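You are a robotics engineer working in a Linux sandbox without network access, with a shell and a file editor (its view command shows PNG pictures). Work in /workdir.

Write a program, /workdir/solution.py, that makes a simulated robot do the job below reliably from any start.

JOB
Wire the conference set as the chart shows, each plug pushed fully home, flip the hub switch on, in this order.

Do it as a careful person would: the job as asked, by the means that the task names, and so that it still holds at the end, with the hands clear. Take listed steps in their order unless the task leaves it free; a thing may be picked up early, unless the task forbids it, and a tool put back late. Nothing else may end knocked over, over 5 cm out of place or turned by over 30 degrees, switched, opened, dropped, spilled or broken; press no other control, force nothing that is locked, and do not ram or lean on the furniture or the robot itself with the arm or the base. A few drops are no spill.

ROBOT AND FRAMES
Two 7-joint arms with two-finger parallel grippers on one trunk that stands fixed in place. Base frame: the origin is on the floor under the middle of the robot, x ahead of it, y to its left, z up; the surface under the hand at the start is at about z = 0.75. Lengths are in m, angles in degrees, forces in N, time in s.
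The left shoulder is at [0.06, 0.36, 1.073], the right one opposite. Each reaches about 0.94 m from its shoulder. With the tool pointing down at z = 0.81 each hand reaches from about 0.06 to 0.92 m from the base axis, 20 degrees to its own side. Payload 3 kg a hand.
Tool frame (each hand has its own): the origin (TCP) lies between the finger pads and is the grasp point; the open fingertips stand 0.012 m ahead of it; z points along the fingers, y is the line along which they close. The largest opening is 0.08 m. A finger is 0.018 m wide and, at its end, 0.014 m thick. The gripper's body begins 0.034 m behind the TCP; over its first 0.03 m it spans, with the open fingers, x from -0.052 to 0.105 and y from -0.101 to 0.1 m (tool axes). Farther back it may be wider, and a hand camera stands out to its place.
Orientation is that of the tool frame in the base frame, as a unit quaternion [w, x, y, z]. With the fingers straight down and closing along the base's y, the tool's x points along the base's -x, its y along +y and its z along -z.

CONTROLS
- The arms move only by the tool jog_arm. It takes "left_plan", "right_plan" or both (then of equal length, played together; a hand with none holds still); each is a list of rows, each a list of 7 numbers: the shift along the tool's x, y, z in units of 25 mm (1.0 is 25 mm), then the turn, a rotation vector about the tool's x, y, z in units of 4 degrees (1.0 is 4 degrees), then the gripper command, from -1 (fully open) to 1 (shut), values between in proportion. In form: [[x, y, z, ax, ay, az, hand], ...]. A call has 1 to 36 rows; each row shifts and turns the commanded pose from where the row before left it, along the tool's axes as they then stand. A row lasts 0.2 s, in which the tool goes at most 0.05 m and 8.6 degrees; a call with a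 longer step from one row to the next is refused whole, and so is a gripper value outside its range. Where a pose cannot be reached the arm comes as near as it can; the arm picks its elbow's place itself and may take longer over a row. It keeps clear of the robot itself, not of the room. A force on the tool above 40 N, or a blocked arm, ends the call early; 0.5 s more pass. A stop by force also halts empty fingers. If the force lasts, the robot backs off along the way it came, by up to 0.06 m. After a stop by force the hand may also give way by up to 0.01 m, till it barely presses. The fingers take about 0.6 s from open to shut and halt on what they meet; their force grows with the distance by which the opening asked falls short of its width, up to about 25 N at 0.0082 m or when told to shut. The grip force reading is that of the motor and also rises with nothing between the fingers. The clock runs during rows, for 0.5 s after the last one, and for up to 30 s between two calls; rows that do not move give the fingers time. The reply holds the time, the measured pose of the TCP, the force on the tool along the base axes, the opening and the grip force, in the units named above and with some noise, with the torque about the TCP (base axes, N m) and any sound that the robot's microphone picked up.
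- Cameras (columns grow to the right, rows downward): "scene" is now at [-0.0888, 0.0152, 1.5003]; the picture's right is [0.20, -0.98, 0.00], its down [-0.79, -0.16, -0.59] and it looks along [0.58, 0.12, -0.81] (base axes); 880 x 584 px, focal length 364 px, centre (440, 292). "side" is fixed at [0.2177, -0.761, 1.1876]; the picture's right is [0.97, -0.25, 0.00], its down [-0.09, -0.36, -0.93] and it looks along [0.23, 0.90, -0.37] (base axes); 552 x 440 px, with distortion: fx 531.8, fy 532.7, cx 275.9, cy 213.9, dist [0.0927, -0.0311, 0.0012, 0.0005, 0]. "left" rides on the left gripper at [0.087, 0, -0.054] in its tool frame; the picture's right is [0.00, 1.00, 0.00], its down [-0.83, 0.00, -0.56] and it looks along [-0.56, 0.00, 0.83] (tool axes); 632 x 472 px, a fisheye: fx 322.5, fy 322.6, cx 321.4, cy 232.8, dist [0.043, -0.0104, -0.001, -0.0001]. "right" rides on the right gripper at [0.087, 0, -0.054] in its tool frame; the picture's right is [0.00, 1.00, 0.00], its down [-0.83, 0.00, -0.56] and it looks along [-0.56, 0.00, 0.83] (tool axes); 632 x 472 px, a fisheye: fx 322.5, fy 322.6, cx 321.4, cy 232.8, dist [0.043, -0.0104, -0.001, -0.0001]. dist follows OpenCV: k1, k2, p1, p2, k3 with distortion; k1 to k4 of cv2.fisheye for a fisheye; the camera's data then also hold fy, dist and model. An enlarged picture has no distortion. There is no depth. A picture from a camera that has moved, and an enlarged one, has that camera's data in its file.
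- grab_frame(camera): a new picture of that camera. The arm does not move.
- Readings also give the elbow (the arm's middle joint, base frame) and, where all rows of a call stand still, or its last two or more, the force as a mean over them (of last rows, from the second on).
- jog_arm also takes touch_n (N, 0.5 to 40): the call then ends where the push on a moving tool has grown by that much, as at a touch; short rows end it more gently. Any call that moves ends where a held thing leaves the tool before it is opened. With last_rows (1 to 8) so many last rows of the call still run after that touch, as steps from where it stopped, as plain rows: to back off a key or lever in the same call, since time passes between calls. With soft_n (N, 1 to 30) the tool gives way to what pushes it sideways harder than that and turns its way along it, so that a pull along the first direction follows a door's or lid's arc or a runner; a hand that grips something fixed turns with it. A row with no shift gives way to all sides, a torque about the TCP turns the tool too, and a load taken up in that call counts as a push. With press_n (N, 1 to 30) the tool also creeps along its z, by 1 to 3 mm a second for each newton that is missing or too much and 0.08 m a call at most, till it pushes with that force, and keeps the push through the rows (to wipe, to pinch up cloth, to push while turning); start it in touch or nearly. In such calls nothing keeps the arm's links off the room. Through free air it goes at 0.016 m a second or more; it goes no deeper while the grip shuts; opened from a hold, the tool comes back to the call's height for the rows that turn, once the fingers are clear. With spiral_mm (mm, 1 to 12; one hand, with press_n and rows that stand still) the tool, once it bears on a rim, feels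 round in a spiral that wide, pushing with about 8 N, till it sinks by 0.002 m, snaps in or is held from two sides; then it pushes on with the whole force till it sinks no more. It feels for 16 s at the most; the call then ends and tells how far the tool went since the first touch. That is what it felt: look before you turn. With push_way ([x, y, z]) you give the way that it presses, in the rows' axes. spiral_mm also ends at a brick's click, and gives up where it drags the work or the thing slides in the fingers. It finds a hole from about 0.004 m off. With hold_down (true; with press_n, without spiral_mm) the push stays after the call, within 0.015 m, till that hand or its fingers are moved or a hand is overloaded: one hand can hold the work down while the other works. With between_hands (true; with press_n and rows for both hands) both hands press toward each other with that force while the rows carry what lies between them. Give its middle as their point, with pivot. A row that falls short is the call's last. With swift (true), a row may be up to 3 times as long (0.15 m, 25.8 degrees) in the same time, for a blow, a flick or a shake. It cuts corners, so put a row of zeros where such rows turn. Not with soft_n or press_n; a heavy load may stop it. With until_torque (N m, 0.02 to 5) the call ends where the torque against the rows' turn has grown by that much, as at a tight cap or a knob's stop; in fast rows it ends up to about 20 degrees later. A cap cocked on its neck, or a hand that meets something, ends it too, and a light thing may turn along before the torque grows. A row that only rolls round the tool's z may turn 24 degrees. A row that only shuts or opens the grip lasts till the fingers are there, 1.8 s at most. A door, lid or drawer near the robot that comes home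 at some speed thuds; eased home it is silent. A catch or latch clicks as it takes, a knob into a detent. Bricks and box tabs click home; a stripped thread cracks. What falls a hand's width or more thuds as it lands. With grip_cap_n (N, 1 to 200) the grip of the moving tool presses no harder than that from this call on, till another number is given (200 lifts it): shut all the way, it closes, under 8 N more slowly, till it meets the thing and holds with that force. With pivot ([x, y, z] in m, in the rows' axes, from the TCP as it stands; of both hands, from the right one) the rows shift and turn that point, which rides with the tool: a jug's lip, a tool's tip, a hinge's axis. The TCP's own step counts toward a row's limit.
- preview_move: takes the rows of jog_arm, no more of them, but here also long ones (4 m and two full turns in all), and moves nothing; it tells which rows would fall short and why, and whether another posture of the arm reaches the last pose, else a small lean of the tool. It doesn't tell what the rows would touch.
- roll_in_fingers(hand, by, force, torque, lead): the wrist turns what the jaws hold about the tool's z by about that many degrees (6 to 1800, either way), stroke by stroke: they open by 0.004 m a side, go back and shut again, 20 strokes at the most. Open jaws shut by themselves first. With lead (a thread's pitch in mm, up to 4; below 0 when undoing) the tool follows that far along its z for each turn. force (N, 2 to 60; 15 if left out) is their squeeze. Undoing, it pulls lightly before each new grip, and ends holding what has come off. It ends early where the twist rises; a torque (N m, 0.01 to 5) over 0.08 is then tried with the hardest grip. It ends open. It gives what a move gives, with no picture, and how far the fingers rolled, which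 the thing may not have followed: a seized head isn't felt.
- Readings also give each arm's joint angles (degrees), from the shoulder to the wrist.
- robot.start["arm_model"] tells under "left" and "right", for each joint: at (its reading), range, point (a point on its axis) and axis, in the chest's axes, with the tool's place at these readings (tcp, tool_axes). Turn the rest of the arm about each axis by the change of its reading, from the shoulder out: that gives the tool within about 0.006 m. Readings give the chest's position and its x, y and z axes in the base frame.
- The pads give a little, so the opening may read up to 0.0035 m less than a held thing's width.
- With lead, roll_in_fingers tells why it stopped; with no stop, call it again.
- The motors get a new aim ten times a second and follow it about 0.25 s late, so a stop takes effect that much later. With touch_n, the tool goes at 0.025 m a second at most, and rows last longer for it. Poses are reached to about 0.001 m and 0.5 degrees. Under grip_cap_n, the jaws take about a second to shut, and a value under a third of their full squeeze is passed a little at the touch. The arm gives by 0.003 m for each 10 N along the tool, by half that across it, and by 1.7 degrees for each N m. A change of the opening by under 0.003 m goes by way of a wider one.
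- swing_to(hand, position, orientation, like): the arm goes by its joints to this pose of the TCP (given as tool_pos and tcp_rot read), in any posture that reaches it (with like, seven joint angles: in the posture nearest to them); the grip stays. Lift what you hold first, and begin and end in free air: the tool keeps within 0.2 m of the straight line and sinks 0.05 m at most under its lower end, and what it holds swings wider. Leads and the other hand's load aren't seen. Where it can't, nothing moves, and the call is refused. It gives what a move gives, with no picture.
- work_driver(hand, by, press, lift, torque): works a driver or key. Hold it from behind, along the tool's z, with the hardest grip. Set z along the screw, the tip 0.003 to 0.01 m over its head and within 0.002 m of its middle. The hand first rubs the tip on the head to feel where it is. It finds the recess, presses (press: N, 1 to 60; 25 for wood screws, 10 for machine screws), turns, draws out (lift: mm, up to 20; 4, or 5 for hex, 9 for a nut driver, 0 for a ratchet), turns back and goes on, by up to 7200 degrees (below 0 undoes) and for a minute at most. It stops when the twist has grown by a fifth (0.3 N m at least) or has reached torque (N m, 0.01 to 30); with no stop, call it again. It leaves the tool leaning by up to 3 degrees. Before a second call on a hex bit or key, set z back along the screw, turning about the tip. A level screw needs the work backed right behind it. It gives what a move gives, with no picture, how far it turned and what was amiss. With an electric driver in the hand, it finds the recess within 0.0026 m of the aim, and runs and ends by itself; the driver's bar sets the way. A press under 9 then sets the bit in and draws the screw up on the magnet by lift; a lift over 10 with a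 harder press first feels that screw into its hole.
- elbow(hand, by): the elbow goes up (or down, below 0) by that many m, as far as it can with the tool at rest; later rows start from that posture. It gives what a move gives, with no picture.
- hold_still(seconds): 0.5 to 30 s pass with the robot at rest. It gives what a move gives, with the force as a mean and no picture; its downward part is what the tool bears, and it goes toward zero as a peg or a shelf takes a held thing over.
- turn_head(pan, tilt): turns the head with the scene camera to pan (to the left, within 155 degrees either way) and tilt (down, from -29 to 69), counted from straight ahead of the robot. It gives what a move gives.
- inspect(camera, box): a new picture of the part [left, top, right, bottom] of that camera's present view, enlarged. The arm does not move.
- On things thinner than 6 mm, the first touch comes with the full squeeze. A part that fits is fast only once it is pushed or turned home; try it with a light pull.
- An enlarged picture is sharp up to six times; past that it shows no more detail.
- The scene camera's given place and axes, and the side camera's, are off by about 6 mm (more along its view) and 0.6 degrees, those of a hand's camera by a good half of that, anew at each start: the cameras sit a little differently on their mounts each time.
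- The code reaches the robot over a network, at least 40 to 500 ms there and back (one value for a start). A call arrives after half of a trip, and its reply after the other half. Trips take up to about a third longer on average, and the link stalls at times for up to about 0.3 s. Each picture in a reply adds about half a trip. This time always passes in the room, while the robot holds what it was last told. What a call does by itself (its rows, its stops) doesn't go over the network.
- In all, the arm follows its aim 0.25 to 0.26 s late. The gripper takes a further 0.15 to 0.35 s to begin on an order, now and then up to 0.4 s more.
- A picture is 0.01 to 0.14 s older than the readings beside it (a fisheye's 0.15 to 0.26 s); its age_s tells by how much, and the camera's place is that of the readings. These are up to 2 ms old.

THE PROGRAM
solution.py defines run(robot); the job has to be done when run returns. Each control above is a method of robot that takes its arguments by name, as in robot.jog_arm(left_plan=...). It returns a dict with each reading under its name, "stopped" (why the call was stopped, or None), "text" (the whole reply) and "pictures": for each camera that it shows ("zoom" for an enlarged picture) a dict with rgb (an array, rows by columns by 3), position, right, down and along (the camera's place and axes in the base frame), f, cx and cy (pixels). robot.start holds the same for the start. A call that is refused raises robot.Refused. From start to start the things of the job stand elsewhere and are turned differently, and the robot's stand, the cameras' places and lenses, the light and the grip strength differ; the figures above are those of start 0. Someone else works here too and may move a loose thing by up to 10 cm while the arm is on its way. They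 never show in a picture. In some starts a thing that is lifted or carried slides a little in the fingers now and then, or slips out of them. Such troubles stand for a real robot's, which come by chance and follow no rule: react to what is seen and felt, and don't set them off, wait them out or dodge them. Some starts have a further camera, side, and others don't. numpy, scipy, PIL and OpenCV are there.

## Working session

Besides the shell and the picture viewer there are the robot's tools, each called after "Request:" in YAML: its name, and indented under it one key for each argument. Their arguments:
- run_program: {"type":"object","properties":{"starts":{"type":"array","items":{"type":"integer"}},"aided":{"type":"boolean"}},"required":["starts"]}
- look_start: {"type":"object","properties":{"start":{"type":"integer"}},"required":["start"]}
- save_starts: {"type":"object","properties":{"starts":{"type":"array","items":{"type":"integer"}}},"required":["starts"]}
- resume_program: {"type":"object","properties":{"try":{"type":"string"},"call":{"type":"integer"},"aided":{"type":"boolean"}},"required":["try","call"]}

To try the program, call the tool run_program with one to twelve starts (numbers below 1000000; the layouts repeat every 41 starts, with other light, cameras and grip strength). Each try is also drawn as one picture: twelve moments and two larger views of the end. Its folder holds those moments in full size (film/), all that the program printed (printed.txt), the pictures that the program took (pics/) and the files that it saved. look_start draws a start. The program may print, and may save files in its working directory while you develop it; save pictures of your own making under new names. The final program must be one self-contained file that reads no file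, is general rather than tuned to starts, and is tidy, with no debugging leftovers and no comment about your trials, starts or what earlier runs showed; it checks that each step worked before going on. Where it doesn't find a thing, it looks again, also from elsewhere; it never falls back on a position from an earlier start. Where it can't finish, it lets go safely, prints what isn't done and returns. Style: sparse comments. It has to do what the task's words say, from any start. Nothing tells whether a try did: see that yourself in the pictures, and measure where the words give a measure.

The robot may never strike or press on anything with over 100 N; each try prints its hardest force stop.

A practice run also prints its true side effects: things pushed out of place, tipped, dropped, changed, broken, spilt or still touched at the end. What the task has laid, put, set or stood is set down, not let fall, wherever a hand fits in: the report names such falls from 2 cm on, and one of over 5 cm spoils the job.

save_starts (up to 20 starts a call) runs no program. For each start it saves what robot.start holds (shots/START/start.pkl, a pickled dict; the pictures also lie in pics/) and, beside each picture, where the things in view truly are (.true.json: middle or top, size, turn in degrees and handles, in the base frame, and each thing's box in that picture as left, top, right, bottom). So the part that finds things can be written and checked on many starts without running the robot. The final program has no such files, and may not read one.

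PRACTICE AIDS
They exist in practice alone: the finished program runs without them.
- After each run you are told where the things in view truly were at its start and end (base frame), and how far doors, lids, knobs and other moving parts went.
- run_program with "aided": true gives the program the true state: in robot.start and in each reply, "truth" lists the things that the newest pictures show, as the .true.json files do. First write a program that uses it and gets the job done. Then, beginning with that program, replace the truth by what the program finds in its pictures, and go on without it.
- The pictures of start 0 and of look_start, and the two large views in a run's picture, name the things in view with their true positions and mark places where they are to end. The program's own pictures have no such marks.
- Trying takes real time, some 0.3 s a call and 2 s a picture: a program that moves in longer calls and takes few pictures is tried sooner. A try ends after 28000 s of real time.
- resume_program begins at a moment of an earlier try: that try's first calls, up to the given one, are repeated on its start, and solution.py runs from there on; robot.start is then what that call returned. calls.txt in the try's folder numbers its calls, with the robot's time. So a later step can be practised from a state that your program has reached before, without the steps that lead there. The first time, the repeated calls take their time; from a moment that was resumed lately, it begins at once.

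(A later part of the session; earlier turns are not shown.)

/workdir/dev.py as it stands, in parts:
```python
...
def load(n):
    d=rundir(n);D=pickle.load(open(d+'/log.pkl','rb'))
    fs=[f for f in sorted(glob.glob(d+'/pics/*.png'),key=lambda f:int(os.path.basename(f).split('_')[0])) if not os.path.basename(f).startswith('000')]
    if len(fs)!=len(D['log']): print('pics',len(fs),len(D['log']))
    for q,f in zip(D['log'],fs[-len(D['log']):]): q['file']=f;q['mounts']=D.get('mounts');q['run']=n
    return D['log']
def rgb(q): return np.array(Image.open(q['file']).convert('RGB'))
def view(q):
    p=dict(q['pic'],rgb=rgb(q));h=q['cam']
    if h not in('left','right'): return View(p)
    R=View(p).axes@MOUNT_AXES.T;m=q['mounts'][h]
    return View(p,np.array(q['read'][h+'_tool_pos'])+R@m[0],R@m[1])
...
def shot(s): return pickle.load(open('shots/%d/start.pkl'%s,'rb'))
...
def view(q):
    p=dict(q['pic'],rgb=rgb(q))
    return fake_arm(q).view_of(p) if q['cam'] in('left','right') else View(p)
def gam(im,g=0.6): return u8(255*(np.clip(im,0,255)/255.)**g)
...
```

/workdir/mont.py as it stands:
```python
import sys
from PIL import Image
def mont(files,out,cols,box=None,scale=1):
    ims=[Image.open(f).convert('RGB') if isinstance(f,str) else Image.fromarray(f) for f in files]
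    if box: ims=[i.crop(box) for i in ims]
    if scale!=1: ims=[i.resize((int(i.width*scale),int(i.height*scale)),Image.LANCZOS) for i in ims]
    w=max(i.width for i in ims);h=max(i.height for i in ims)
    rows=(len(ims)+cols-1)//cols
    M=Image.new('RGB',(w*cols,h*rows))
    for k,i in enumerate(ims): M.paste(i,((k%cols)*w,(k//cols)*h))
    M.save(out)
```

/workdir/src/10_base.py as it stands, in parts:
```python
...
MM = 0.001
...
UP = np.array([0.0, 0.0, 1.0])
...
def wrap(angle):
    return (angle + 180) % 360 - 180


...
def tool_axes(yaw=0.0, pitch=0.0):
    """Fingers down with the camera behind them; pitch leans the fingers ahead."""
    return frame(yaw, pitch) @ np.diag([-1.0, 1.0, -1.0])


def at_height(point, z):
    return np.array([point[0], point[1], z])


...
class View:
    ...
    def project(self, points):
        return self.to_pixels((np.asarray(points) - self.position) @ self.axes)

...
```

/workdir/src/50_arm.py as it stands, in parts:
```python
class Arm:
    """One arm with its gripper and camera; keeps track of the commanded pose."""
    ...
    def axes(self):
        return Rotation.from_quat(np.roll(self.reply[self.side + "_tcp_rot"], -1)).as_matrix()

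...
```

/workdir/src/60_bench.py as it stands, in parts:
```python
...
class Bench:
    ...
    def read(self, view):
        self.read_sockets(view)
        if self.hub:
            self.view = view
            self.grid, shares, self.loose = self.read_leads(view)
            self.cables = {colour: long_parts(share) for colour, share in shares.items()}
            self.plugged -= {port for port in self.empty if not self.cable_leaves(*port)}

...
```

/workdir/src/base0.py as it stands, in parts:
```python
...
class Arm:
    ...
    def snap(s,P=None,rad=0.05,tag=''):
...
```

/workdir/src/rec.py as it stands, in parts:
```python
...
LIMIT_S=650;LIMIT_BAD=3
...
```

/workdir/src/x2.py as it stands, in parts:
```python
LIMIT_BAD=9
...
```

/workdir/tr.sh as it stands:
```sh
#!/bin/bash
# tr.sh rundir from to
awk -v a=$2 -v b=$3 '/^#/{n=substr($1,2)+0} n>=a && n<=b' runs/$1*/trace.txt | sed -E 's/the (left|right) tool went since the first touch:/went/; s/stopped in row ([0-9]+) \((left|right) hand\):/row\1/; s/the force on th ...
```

Request:
run_program:
  starts: [43]
  aided: true

```text
start 43: the program ran to its end; ended at 49 s after 25 calls; force stops 0; side effects: none; picture: runs/011_start43/film.png
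truly, at the start (base frame, m): black lead middle [0.344, 0.358, 0.752]; black plug middle [0.477, 0.4, 0.756], turned -88.0 degrees; black plug middle [0.48, 0.328, 0.756], turned -88.0 degrees; white lead middle [0.358, -0.125, 0.752]; white plug middle [0.495, -0.096, 0.755], turned -93.0 degrees; white plug middle [0.491, -0.168, 0.755], turned -93.0 degrees; red lead middle [0.36, 0.027, 0.753]; red plug middle [0.496, 0.067, 0.756], turned -88.0 degrees; red plug middle [0.498, -0.005, 0.756], turned -89.0 degrees; blue lead middle [0.333, 0.114, 0.753]; blue plug middle [0.448, 0.198, 0.756], turned -68.0 degrees; blue plug middle [0.473, 0.13, 0.756], turned -68.0 degrees; green lead middle [0.302, -0.367, 0.752]; green plug middle [0.405, -0.27, 0.756], turned -62.0 degrees; green plug middle [0.44, -0.334, 0.756], turned -62.0 degrees; hub switch middle [0.611, -0.038, 0.814], slid to 0.0 (shut 0.0, open 0.012)
truly, at the end (base frame, m): black lead middle [0.344, 0.358, 0.752]; black plug middle [0.477, 0.4, 0.756], turned -88.0 degrees; black plug middle [0.48, 0.328, 0.756], turned -88.0 degrees; white lead middle [0.358, -0.125, 0.752]; white plug middle [0.495, -0.096, 0.755], turned -93.0 degrees; white plug middle [0.491, -0.168, 0.755], turned -93.0 degrees; red lead middle [0.36, 0.027, 0.753]; red plug middle [0.496, 0.067, 0.756], turned -88.0 degrees; red plug middle [0.498, -0.005, 0.756], turned -89.0 degrees; blue lead middle [0.333, 0.114, 0.753]; blue plug middle [0.448, 0.198, 0.756], turned -68.0 degrees; blue plug middle [0.473, 0.13, 0.756], turned -68.0 degrees; green lead middle [0.302, -0.367, 0.752]; green plug middle [0.405, -0.27, 0.756], turned -62.0 degrees; green plug middle [0.44, -0.334, 0.756], turned -62.0 degrees;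 hub switch middle [0.611, -0.038, 0.814], slid to 0.0 (shut 0.0, open 0.012)
truly, parts that move: hub switch slides from 0 (shut) to 12 (open) mm: 0 at the start, 0 to 0 on the way, 0 at the end
-0.32 16 [ 0.5401 -0.3193  0.792 ] [  7.  23.  -8. 146. -36.  -6.  36.] [0.2613, -0.3489, 1.3295]
-0.32 8 [ 0.5364 -0.32    0.7953] [ -9.  21.   8. 145. -32.   5.  30.] [0.2494, -0.3751, 1.3413]
-0.32 24 [ 0.5498 -0.3206  0.7917] [ 27.  29. -28. 146. -35. -20.  40.] [0.2694, -0.2994, 1.3143]
-0.32 32 [ 0.5581 -0.3193  0.7918] [ 28.  32. -25. 149. -16. -30.  25.] [0.2826, -0.2814, 1.2984]
-0.21 16 [ 0.5612 -0.2108  0.7933] [ 25.  26. -10. 140. -20.  -1.  37.] [0.2576, -0.2847, 1.3216]
-0.17 16 [ 0.5634 -0.1686  0.7912] [ 31.  28. -12. 137. -18.   2.  40.] [0.2551, -0.2605, 1.3173]
None
Not done: black lead at the device, black lead at the hub, white lead at the device, white lead at the hub, red lead at the device, red lead at the hub, blue lead at the device, blue lead at the hub, green lead at the device, green lead at the hub, hub switch
clock 49.3 calls 25
```

```bash
cd /workdir && ./tr.sh 011 9 24; python - <<'E'
exec(open('dev.py').read())
Q=load(11);ims=[]
for q in Q[1:3]:
    im=gam(rgb(q),0.7);v=view(q);a=Arm.__new__(Arm);a.side='right';a.reply=q['read']
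    for x in range(-80,121,20):
        for z in range(-200,1,20):
            p=v.project(a.position+a.axes@np.array([x,0,z])*MM);cv2.circle(im,tuple(int(t) for t in p.round()),3 if x==0 and z==0 else 1,(255,0,0) if x==0 or z%100==0 else (255,255,0),-1)
    ims.append(im)
mont(ims+[rgb(Q[3])],'v/a.png',2)
E
```

```text
#9 19.1 r [ 529.5 -317.6 792.4] F [-0.2, -0.2, -0.3] w 0.0152 [ 10 22 -11 148 -36 -7 37] e-343
#10 20.8 r [ 538.4 -320.1 792.4] F [-1.2, 0.1, 0.2] w 0.0152 [ 8 23 -10 146 -36 -6 36] e-344 touch
#11 22.1 r [ 539.8 -319.4 791.9] F [-0.2, -0.4, -0.2] w 0.0152 [ 6 23 -8 146 -36 -6 36] e-348
#12 23.4 r [ 540.1 -319.3 792. ] F [-0.3, -0.3, 0.0] w 0.0152 [ 7 23 -8 146 -36 -6 36] e-348 touch
#13 24.9 r [ 537.1 -319.8 795.4] F [-11.1, 0.5, 6.5] w 0.0152 [ -9 22 9 144 -31 6 29] e-376
#14 26.2 r [ 536.4 -320. 795.3] F [-5.5, -0.9, 0.6] w 0.0152 [ -9 21 8 145 -32 5 30] e-375 touch
#15 27.8 r [ 541.9 -319.7 792.1] F [-0.6, -0.4, 0.4] w 0.0152 [ 28 28 -29 148 -34 -20 40] e-297
#16 29.6 r [ 549.8 -320.6 791.7] F [-1.1, 0.5, 0.1] w 0.0152 [ 27 29 -28 146 -35 -20 40] e-299 touch
#17 31.1 r [ 541.6 -319.8 792. ] F [0.1, -0.1, -0.7] w 0.0152 [ 29 32 -26 152 -15 -32 25] e-279
#18 33.5 r [ 558.1 -319.3 791.8] F [-0.2, -0.1, 0.4] w 0.0152 [ 28 32 -25 149 -16 -30 25] e-281 touch
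#19 36.2 r [ 537.9 -211.1 791.2] F [0.8, -0.1, -1.0] w 0.0152 [ 29 25 -14 144 -21 -3 39] e-277
#20 39.0 r [ 561.2 -210.8 793.3] F [-0.7, 0.1, -0.2] w 0.0152 [ 25 26 -10 140 -20 -1 37] e-284 touch
#21 40.9 r [ 540.5 -168.9 791.3] F [-0.3, 0.1, 0.4] w 0.0152 [ 35 26 -14 140 -19 0 42] e-253
#22 43.8 r [ 563.4 -168.6 791.2] F [0.8, 0.1, 1.0] w 0.0152 [ 31 28 -12 137 -18 2 40] e-260 touch
#23 45.7 r [ 516.3 -301.3 860.6] F [-0.7, 2.6, -0.5] w 0.0601 [ 3 7 4 150 -6 14 12] e-349
 > find_socket green None
```

View /workdir/v/a.png

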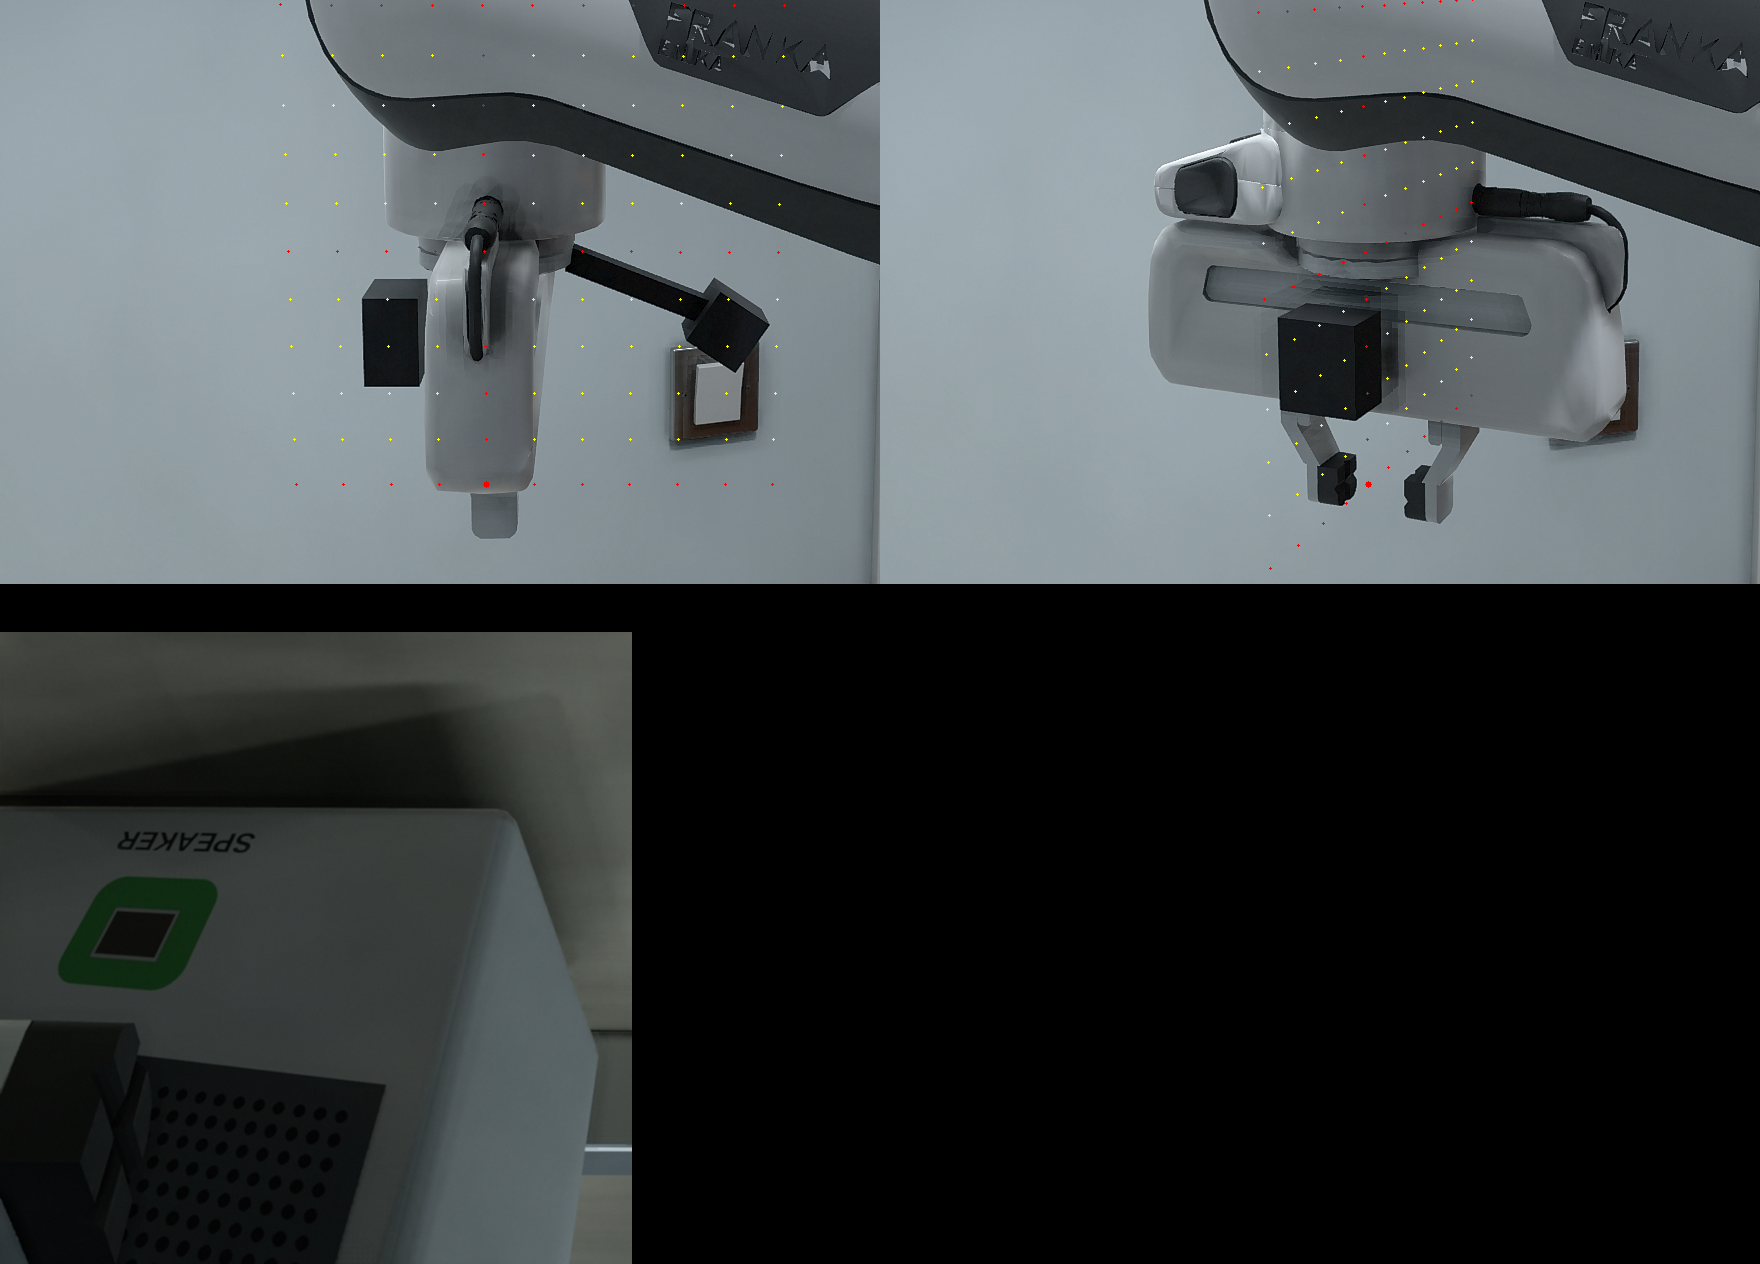

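```bash
cd /workdir
cat > ik.py <<'E'
exec(open('dev.py').read())
AM=shot(2)['arm_model']
def fk(h,q):
    m=AM[h];R=np.eye(3);t=np.array([0,0,1.073]);P=[];A=[]
    for a,p,d in zip(m['axis'],m['point'],np.radians(np.array(q)-m['at'])):
        a=np.array(a);p=np.array(p);P.append(R@p+t);A.append(R@a)
        r=Rotation.from_rotvec(a/np.linalg.norm(a)*d).as_matrix();t=t+R@(p-r@p);R=R@r
    tcp=R@m['tcp']+t;A=np.array(A);P=np.array(P)
    return tcp,R@np.array(m['tool_axes']).T,np.vstack([np.cross(A,tcp-P).T,A.T]),P
def step(h,q,p,R,W,k,home):
    q=np.array(q,float)
    for it in range(3):
        t,Rt,J,_=fk(h,q);e=np.r_[p-t,Rotation.from_matrix(R@Rt.T).as_rotvec()]
        Ji=(J*W).T@np.linalg.inv((J*W)@J.T+1e-6*np.eye(6))
        q+=np.degrees(Ji@e)
        if it==0: q+=k*(np.eye(7)-Ji@J)@(home-q)
    return q
def play(h,q,rows,end,W,k,home):
    p,R,_,_=fk(h,q)
    for r in rows:
        for i in range(2):
            p=p+R@np.array(r[:3])*0.0125;R2=R@Rotation.from_rotvec(np.radians(np.array(r[3:6])*2*(i+1))).as_matrix()
            q=step(h,q,p,R2,W,k,home)
        R=R2
    return step(h,q,end,R,W,0,home)
if __name__=='__main__':
    M=pickle.load(open('runs/011_start43/log.pkl','rb'))['moves']
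    for k,home in [(0,np.zeros(7)),(0.01,np.array([0,0,0,120,0,60,0.])),(0.03,np.array([0,0,0,120,0,60,0.])),(0.03,np.array(AM['right']['at']))]:
        out=[]
        for a,b in zip(M,M[1:]):
            if 'right_plan' in b[2] and not b[3]['stopped']:
                q=play('right',a[3]['right_joint angles'],b[2]['right_plan'],np.array(b[3]['right_tool_pos']),np.ones(7),k,home)
                out.append('%d/%d,%d/%d'%(q[2],b[3]['right_joint angles'][2],q[4],b[3]['right_joint angles'][4]))
        print(k,*out)
E
python ik.py
```

```text
0 7/7,2/2 7/7,2/2 0/0,0/0 -11/-11,-39/-36 -8/-8,-36/-36 11/8,-29/-31 -30/-29,-35/-34 -36/-25,-23/-14 -14/-13,-22/-21 -14/-14,-19/-18 4/3,-6/-6 0/0,0/0
0.01 7/7,2/2 7/7,2/2 0/0,0/0 -11/-11,-34/-36 -8/-8,-34/-36 10/8,-28/-31 -29/-29,-32/-34 -34/-25,-21/-14 -14/-13,-17/-21 -14/-14,-17/-18 4/3,-5/-6 0/0,0/0
0.03 8/7,2/2 7/7,2/2 0/0,0/0 -10/-11,-29/-36 -8/-8,-32/-36 9/8,-25/-31 -26/-29,-28/-34 -30/-25,-17/-14 -14/-13,-8/-21 -15/-14,-13/-18 2/3,-5/-6 0/0,0/0
0.03 5/7,1/2 7/7,2/2 -2/0,0/0 -9/-11,-20/-36 -8/-8,-33/-36 9/8,-26/-31 -27/-29,-29/-34 -31/-25,-18/-14 -14/-13,-12/-21 -14/-14,-14/-18 3/3,-5/-6 -1/0,-1/0
```

```bash
cd /workdir && cat > ik2.py <<'E'
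from ik import *
HOME=np.array([0,0,0,120,0,60,0.]);LIM=np.array(AM['left']['range'])
def step2(h,q,p,R):
    for it in range(2):
        t,Rt,J,P=fk(h,q);e=np.r_[p-t,Rotation.from_matrix(R@Rt.T).as_rotvec()];W=np.ones(7)
        for _ in range(2):
            Ji=(J*W).T@np.linalg.inv((J*W)@J.T+2e-5*np.eye(6))
            d=np.degrees(Ji@e)+(it==0)*0.005*W*((np.eye(7)-Ji@J)@(W*(HOME-q)))
            bad=(q+d<LIM[:,0])|(q+d>LIM[:,1])
            if not bad.any(): break
            W[bad]=0
        q=np.clip(q+d/max(1,np.abs(d).max()/12),LIM[:,0],LIM[:,1])
    return q,P
class Sim:
    def __init__(s,h,mid):
        s.h=h;s.q=np.array([0,-30.5,0,127,0,84,0.]);s.p=np.array([0.45,mid+(0.35 if h=='left' else -0.35),1.22]);s.R=tool_axes();s.ey=[];s.err=0;s.Q=[]
        for _ in range(3): s.q,_=step2(h,s.q,s.p,s.R)
    def go(s,p,R):
        p=np.array(p,float);t=Rotation.from_matrix(s.R.T@R).as_rotvec();n=int(max(1,np.linalg.norm(p-s.p)/0.025,np.linalg.norm(t)/0.06))
        for i in range(1,n+1):
            s.q,P=step2(s.h,s.q,s.p+(p-s.p)*i/n,s.R@Rotation.from_rotvec(t*i/n).as_matrix());s.ey.append(P[3,1]);s.Q.append(s.q)
        s.p,s.R=p,R;a,b,_,_=fk(s.h,s.q);s.err=max(s.err,np.linalg.norm(a-p)*1000+np.degrees(Rotation.from_matrix(R@b.T).magnitude()))
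def hd(h,p): return np.degrees(np.arctan2(p[1]-(0.36 if h=='left' else -0.36),p[0]-0.06))
def trial(h,mid,g,yaw,pitch,sy,syaw,var):
    s=Sim(h,mid);R=tool_axes(yaw,pitch)
    s.go(at_height(g,0.94),R);s.go(g,R);qg=s.q;eg=s.err
    s.go(at_height(g,0.825),R);cp=pitch if var==0 else 0
    s.go([min(g[0],0.49),g[1],0.825],tool_axes(0,cp))
    st=np.array([0.515,sy+(-0.045 if g[1]<sy else 0.045),0.86])
    if var==2: s.go(st-[0.025,0,0.01],tool_axes(hd(h,st)-10*(h=='left'),0));s.go(st,tool_axes(hd(h,st)-10*(h=='left'),pitch))
    else: s.go(st-[0.025,0,0.01],tool_axes(0,cp));s.go(st,tool_axes(0,pitch))
    s.go([0.535,sy,0.815],tool_axes(syaw,pitch));s.go([0.54,sy,0.791],tool_axes(syaw,pitch));s.go([0.57,sy,0.791],tool_axes(syaw,pitch));qi=s.q
    s.go([0.53,sy,0.85],s.R);s.go([0.53,sy,0.94],s.R);s.go([0.45,mid+(0.35 if h=='left' else -0.35),1.22],tool_axes())
    return s,qg,qi,eg
if __name__=='__main__':
    rg=np.random.default_rng(0)
    for x,y,yaw in product((0.40,0.45,0.5),(-0.35,-0.25),(-40,-15,10,35)):
        s,qg,qi,eg=trial('right',0.013,np.array([x,y,0.765]),yaw,28,-0.31,0,0)
        print(x,y,yaw,qg[[2,4,5]].round(),qi[[2,4,5]].round(),'err %.1f %.1f ey %.2f %.2f'%(eg,s.err,min(s.ey),max(s.ey)),s.q[2].round())
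    for var in (0,1,2):
        o=[]
        for mid,y,yaw,syaw in product((0.013,0.11),(-0.15,0.0),(-30,30),(-8,8)):
            s,qg,qi,eg=trial('left',mid,np.array([0.47,y+mid,0.765]),yaw,20,mid+0.29,syaw,var);o.append('%d(%d,%d)'%((max(s.ey)-mid)*1000,qi[4],s.err))
        print(var,*o)
E
python ik2.py
```

```text
0.4 -0.35 -40 [ 91. -65.  -2.] [164.  -9. -23.] err 83.2 83.2 ey -0.36 -0.12 38.0
0.4 -0.35 -15 [-118. -139.   44.] [-121. -120.   34.] err 30.8 30.8 ey -0.60 -0.34 -42.0
0.4 -0.35 10 [118. 143.  41.] [122. 119.  27.] err 31.6 31.6 ey -0.37 -0.10 40.0
0.4 -0.35 35 [  3. 136.  20.] [-28. 131.   5.] err 2.4 428.1 ey -0.40 -0.22 17.0
0.4 -0.25 -40 [124. -18. -13.] [141. -40. -27.] err 0.2 15.4 ey -0.57 -0.13 138.0
0.4 -0.25 -15 [143.  11. -29.] [151. -26. -25.] err 19.5 163.8 ey -0.38 -0.16 91.0
0.4 -0.25 10 [-79.  62. -19.] [-29. -26. -25.] err 115.0 115.0 ey -0.52 -0.27 -36.0
0.4 -0.25 35 [ -3. 154.  18.] [-30. 129.   6.] err 8.9 408.3 ey -0.40 -0.20 83.0
0.45 -0.35 -40 [122. -29. -25.] [163. -10. -23.] err 0.1 25.3 ey -0.36 -0.15 38.0
0.45 -0.35 -15 [140.   8. -24.] [160. -14. -24.] err 74.2 74.2 ey -0.36 -0.19 37.0
0.45 -0.35 10 [ -2. -23. -21.] [  6.  18. -24.] err 107.4 407.2 ey -0.39 -0.30 -33.0
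0.45 -0.35 35 [-125.   24.  -31.] [-148.   46.  -29.] err 0.3 452.4 ey -0.56 -0.34 -141.0
0.45 -0.25 -40 [123. -34. -11.] [141. -39. -27.] err 0.1 17.0 ey -0.57 -0.13 138.0
0.45 -0.25 -15 [130. -19. -30.] [136. -46. -29.] err 0.5 0.9 ey -0.56 -0.13 139.0
0.45 -0.25 10 [-29.  -5. -27.] [-19. -13. -24.] err 76.0 196.6 ey -0.36 -0.25 -81.0
0.45 -0.25 35 [-156.   -8.  -33.] [-149.   45.  -29.] err 21.7 452.2 ey -0.43 -0.34 -142.0
0.5 -0.35 -40 [-42. -78.  14.] [-35. -34. -26.] err 109.6 109.6 ey -0.55 -0.15 -40.0
0.5 -0.35 -15 [149.  -6. -31.] [152. -25. -25.] err 10.0 23.6 ey -0.36 -0.22 21.0
0.5 -0.35 10 [-71.  -3. -15.] [-29. -26. -25.] err 127.2 127.2 ey -0.52 -0.27 -36.0
0.5 -0.35 35 [-47. 118.  36.] [-38. 124.  11.] err 0.4 196.2 ey -0.40 -0.19 -87.0
0.5 -0.25 -40 [128. -35.  -7.] [137. -44. -28.] err 0.2 4.0 ey -0.56 -0.15 138.0
0.5 -0.25 -15 [119. -47. -32.] [136. -45. -29.] err 1.0 1.2 ey -0.56 -0.11 139.0
0.5 -0.25 10 [ -8.   9. -17.] [ -6.   3. -23.] err 110.3 181.3 ey -0.36 -0.27 -130.0
0.5 -0.25 35 [-34. 127.  24.] [-29. 130.   6.] err 1.1 413.2 ey -0.39 -0.21 79.0
0 372(-67,28) 350(-71,3) 375(-90,29) 349(-78,11) 371(-64,27) 353(-69,1) 373(-68,28) 349(-72,5) 407(-58,10) 290(-65,12) 408(-60,9) 292(-68,13) 400(-42,18) 279(-40,0) 407(-58,10) 290(-65,11)
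1 375(-76,30) 346(-91,418) 366(-81,49) 351(-77,1) 376(-80,30) 347(-87,360) 374(-71,29) 350(-76,9) 403(-28,23) 268(-24,0) 393(-32,22) 271(-28,0) 426(-18,28) 261(-9,0) 430(-18,28) 260(-9,1)
2 349(-3,0) 524(7,30) 358(-17,0) 517(-6,1) 350(-4,0) 350(6,211) 347(0,0) 347(11,27) 303(5,0) 346(17,0) 302(1,9) 336(13,0) 306(21,0) 375(29,17) 306(21,1) 374(29,16)
```

```bash
cd /workdir && cat > src/45_joints.py <<'E'


class Linkage:
    """An arm's joints, to foresee how it will move between poses."""

    def __init__(self, model, chest):
        self.chest = np.array(chest)
        self.at, self.range, self.points, self.axes, self.tcp, self.tool = (
            np.array(model[key], float) for key in ("at", "range", "point", "axis", "tcp", "tool_axes"))

    def pose(self, joints):
        """The tool's place and axes, its Jacobian and a point of each joint."""
        turn, shift, points, axes = np.eye(3), self.chest, [], []
        turns = Rotation.from_rotvec(self.axes * np.radians(joints - self.at)[:, None]).as_matrix()
        for point, axis, own in zip(self.points, self.axes, turns):
            points.append(turn @ point + shift)
            axes.append(turn @ axis)
            turn, shift = turn @ own, shift + turn @ (point - own @ point)
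        place = turn @ self.tcp + shift
        return place, turn @ self.tool.T, np.hstack([np.cross(axes, place - points), axes]).T, np.array(points)

    def solve(self, joints, place, axes, rounds):
        for _ in range(rounds):
            now, now_axes, jacobian, _ = self.pose(joints)
            error = np.r_[place - now, Rotation.from_matrix(axes @ now_axes.T).as_rotvec()]
            step = np.degrees(jacobian.T @ np.linalg.solve(jacobian @ jacobian.T + 1e-4 * np.eye(6), error))
            joints = joints + step / max(1, np.abs(step).max() / 15)
        return joints

    def ease(self, joints, path, wall):
        """The least margin, along a path, to singular postures, joint limits and the side wall; 1 is ample."""
        least = 1.0
        for place, axes in between(path, 0.03):
            joints = self.solve(joints, place, axes, 2)
            now, _, jacobian, points = self.pose(joints)
            least = min(least, np.linalg.svd(jacobian, compute_uv=False)[-1] / 0.1,
                        (joints - self.range[:, 0]).min() / 12, (self.range[:, 1] - joints).min() / 12,
                        (wall - 0.1 - points[3:5, 1].max()) / 0.04, 1 - np.linalg.norm(now - place) / 0.01)
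            if least < 0:
                break
        return least

    def easiest_posture(self, path, wall):
        """Ease and joint angles of the best posture in which to begin a path."""
        place, axes = path[0]
        out = place - self.points[0]
        bearing, yaw = np.degrees(np.arctan2(out[1], out[0])), np.degrees(np.arctan2(-axes[1, 0], -axes[0, 0]))
        options = []
        for swivel, twist in product((0, -30, 30, -60, 60), (0, -100, 100)):
            seed = np.array([swivel - bearing, 20 + abs(swivel) / 3, -swivel, 130, twist, abs(twist) / 3, 0])
            seed[6] = wrap(yaw - bearing - twist + 45) - 45
            joints = self.solve(seed, place, axes, 20)
            options.append((self.ease(joints, path, wall) - np.abs(joints[[2, 4]]).sum() / 1000, joints))
        return max(options, key=lambda option: option[0])


def between(path, step):
    """Poses along a path, no more than a step or 7.5 degrees apart; the first is left out."""
    for (start, start_axes), (end, end_axes) in zip(path, path[1:]):
        turn = Rotation.from_matrix(start_axes.T @ end_axes).as_rotvec()
        count = int(max(1, np.ceil(np.linalg.norm(end - start) / step), np.ceil(np.linalg.norm(turn) / 0.13)))
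        for share in np.arange(1, count + 1) / count:
            yield start + share * (end - start), start_axes @ Rotation.from_rotvec(share * turn).as_matrix()

E
cat > ik2.py <<'E'
exec(open('dev.py').read())
S=shot(2);LK={h:Linkage(S['arm_model'][h],S['chest position']) for h in('left','right')}
for h in LK:
    q=LK[h].solve(np.array([0,20,0,130,0,20,0.]),np.array([0.5,0,0.8]),tool_axes(10),20);print(h,q.round())
def path(g,yaw,pitch,sy,syaw):
    R=tool_axes(yaw,pitch);R0=tool_axes(0,pitch);st=np.array([0.515,sy+(-0.045 if g[1]<sy else 0.045),0.86])
    return [(g+0.08*UP,R),(g,R),(at_height(g,0.825),R),(np.array([min(g[0],0.49),g[1],0.825]),R0),(st-[0.025,0,0.01],R0),(st,R0),(np.array([0.54,sy,0.791]),tool_axes(syaw,pitch)),(np.array([0.57,sy,0.791]),tool_axes(syaw,pitch))]
for x,y in product((0.40,0.5),(-0.35,-0.25,-0.12)):
    o=[]
    for yaw in (-45,-15,10,35):
        t=time.time();e,q=LK['right'].easiest_posture(path(np.array([x,y,0.765]),yaw,29,-0.31,0),0.53);o.append('%.2f %s'%(e,q[[0,1,2,4,5]].round().astype(int)))
    print(x,y,*o)
print(time.time()-t)
for mid,x,y in product((0.013,0.11),(0.42,0.51),(-0.17,0.0)):
    o=[]
    for yaw in (-30,0,30):
        e,q=LK['left'].easiest_posture(path(np.array([x,y+mid,0.765]),yaw,20,mid+0.29,-7),mid+0.517);o.append('%.2f %s'%(e,q[[0,1,2,4,5]].round().astype(int)))
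    print(mid,x,y,*o)
for mid,yaw in product((0.013,0.11),(-30,0,45)):
    e,q=LK['left'].easiest_posture(path(np.array([0.46,0.385+mid,0.765]),yaw,0,mid+0.39,0),mid+0.517);print(round(e,2),q.round(),end='')
E
python ik2.py
```

```text
left [ 36.  30.   3. 122.  -3.  28.  51.]
right [ 32.  30.   7. 122.  -7.  28.  34.]
0.4 -0.35 -0.18 [ 17  14  15  85 -32] 0.29 [ 99  23 -76 150   6] 0.38 [104  12 -90 139  13] -0.09 [-71  13  47 -42 -23]
0.4 -0.25 -0.24 [126  46 -72  64  16] -0.26 [ 55  11 -12  56 -27] -0.12 [ -84   27   84 -128   23] 0.48 [-69  -8  97 130  14]
0.4 -0.12 0.36 [135  61 -74  59  37] 0.25 [123  34 -62  53   1] -0.04 [ 97  18 -50  14 -20] -0.22 [ -36   19   58 -133   10]
0.5 -0.35 0.82 [ 54  29 -35 141 -18] 0.81 [ 76  29 -57 125   6] 0.81 [ -77   30   62 -124   12] 0.82 [ 76  25 -70 104  34]
0.5 -0.25 0.27 [ 62  34 -34 156 -26] 0.68 [ 73  27 -41 129  -7] 0.81 [ -68   35   69 -118   25] 0.82 [ -58   31   54 -119    4]
0.5 -0.12 0.39 [116  64 -71  58  36] 0.59 [ 66  33 -24 143 -22] 0.64 [ 73  27 -30 124  -5] 0.65 [ 80  24 -42 113  12]
0.13371706008911133
0.013 0.42 -0.17 0.87 [117  56 -61  73  33] 0.87 [120  63 -66  61  40] 0.62 [119  67 -68  52  53]
0.013 0.42 0.0 0.77 [118  38 -61  85  21] 0.72 [124  47 -66  70  25] 0.54 [127  55 -71  58  38]
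0.013 0.51 -0.17 0.87 [104  61 -60  72  38] 0.87 [107  67 -64  62  43] 0.66 [105  71 -67  52  55]
0.013 0.51 0.0 0.86 [103  45 -60  82  28] 0.80 [109  53 -64  70  30] 0.61 [111  60 -68  58  40]
0.11 0.42 -0.17 0.86 [119  46 -61  79  26] 0.79 [124  54 -66  66  32] 0.54 [124  60 -70  55  44]
0.11 0.42 0.0 0.51 [114  28 -64  94  16] 0.47 [120  36 -66  78  15] 0.39 [126  48 -72  63  28]
0.11 0.51 -0.17 0.86 [105  52 -60  78  32] 0.87 [109  59 -64  66  35] 0.67 [110  64 -68  56  46]
0.11 0.51 0.0 0.79 [ 99  37 -61  88  25] 0.77 [104  44 -63  77  23] 0.64 [109  53 -68  63  32]
1.0 [ -3.   4.  -3. 156.   0.  20. -36.]0.97 [ 17.   4. -22. 156.   4.  20.  -8.]0.97 [ 17.   4. -22. 156.   4.  20.  37.]1.0 [-19.   6.  -0. 152.   0.  22. -49.]1.0 [-19.   6.   0. 152.   0.  22. -19.]1.0 [-19.   6.   0. 152.   0.  22.  26.]
```

```bash
cd /workdir && ls && wc -l src/*.py && cat build.sh
```

```text
M3.pkl
ba.py
build.sh
dev.py
grid.py
ik.py
ik2.py
mont.py
ortho.py
pics
runs
shots
solution.py
src
start0
t1.py
t2.py
t3.py
t4.py
t5.py
t6.py
tr.sh
v
  135 src/10_base.py
   43 src/20_mount.py
  103 src/30_socket.py
   41 src/35_block.py
   98 src/40_plug.py
   64 src/45_joints.py
  107 src/50_arm.py
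  136 src/60_bench.py
  193 src/70_plan.py
   13 src/75_switch.py
  321 src/80_job.py
   59 src/base0.py
   25 src/e1.py
   29 src/e2.py
   66 src/e3.py
   95 src/e4.py
   50 src/e5.py
   63 src/rec.py
    1 src/x1.py
   17 src/x2.py
 1659 total
#!/bin/sh
# build.sh final | build.sh dev [extra.py]
cd /workdir
if [ "$1" = final ]; then cat src/[0-9]*.py > solution.py; else cat src/[0-9]*.py src/rec.py $2 > solution.py; fi
python -c "import solution"
```

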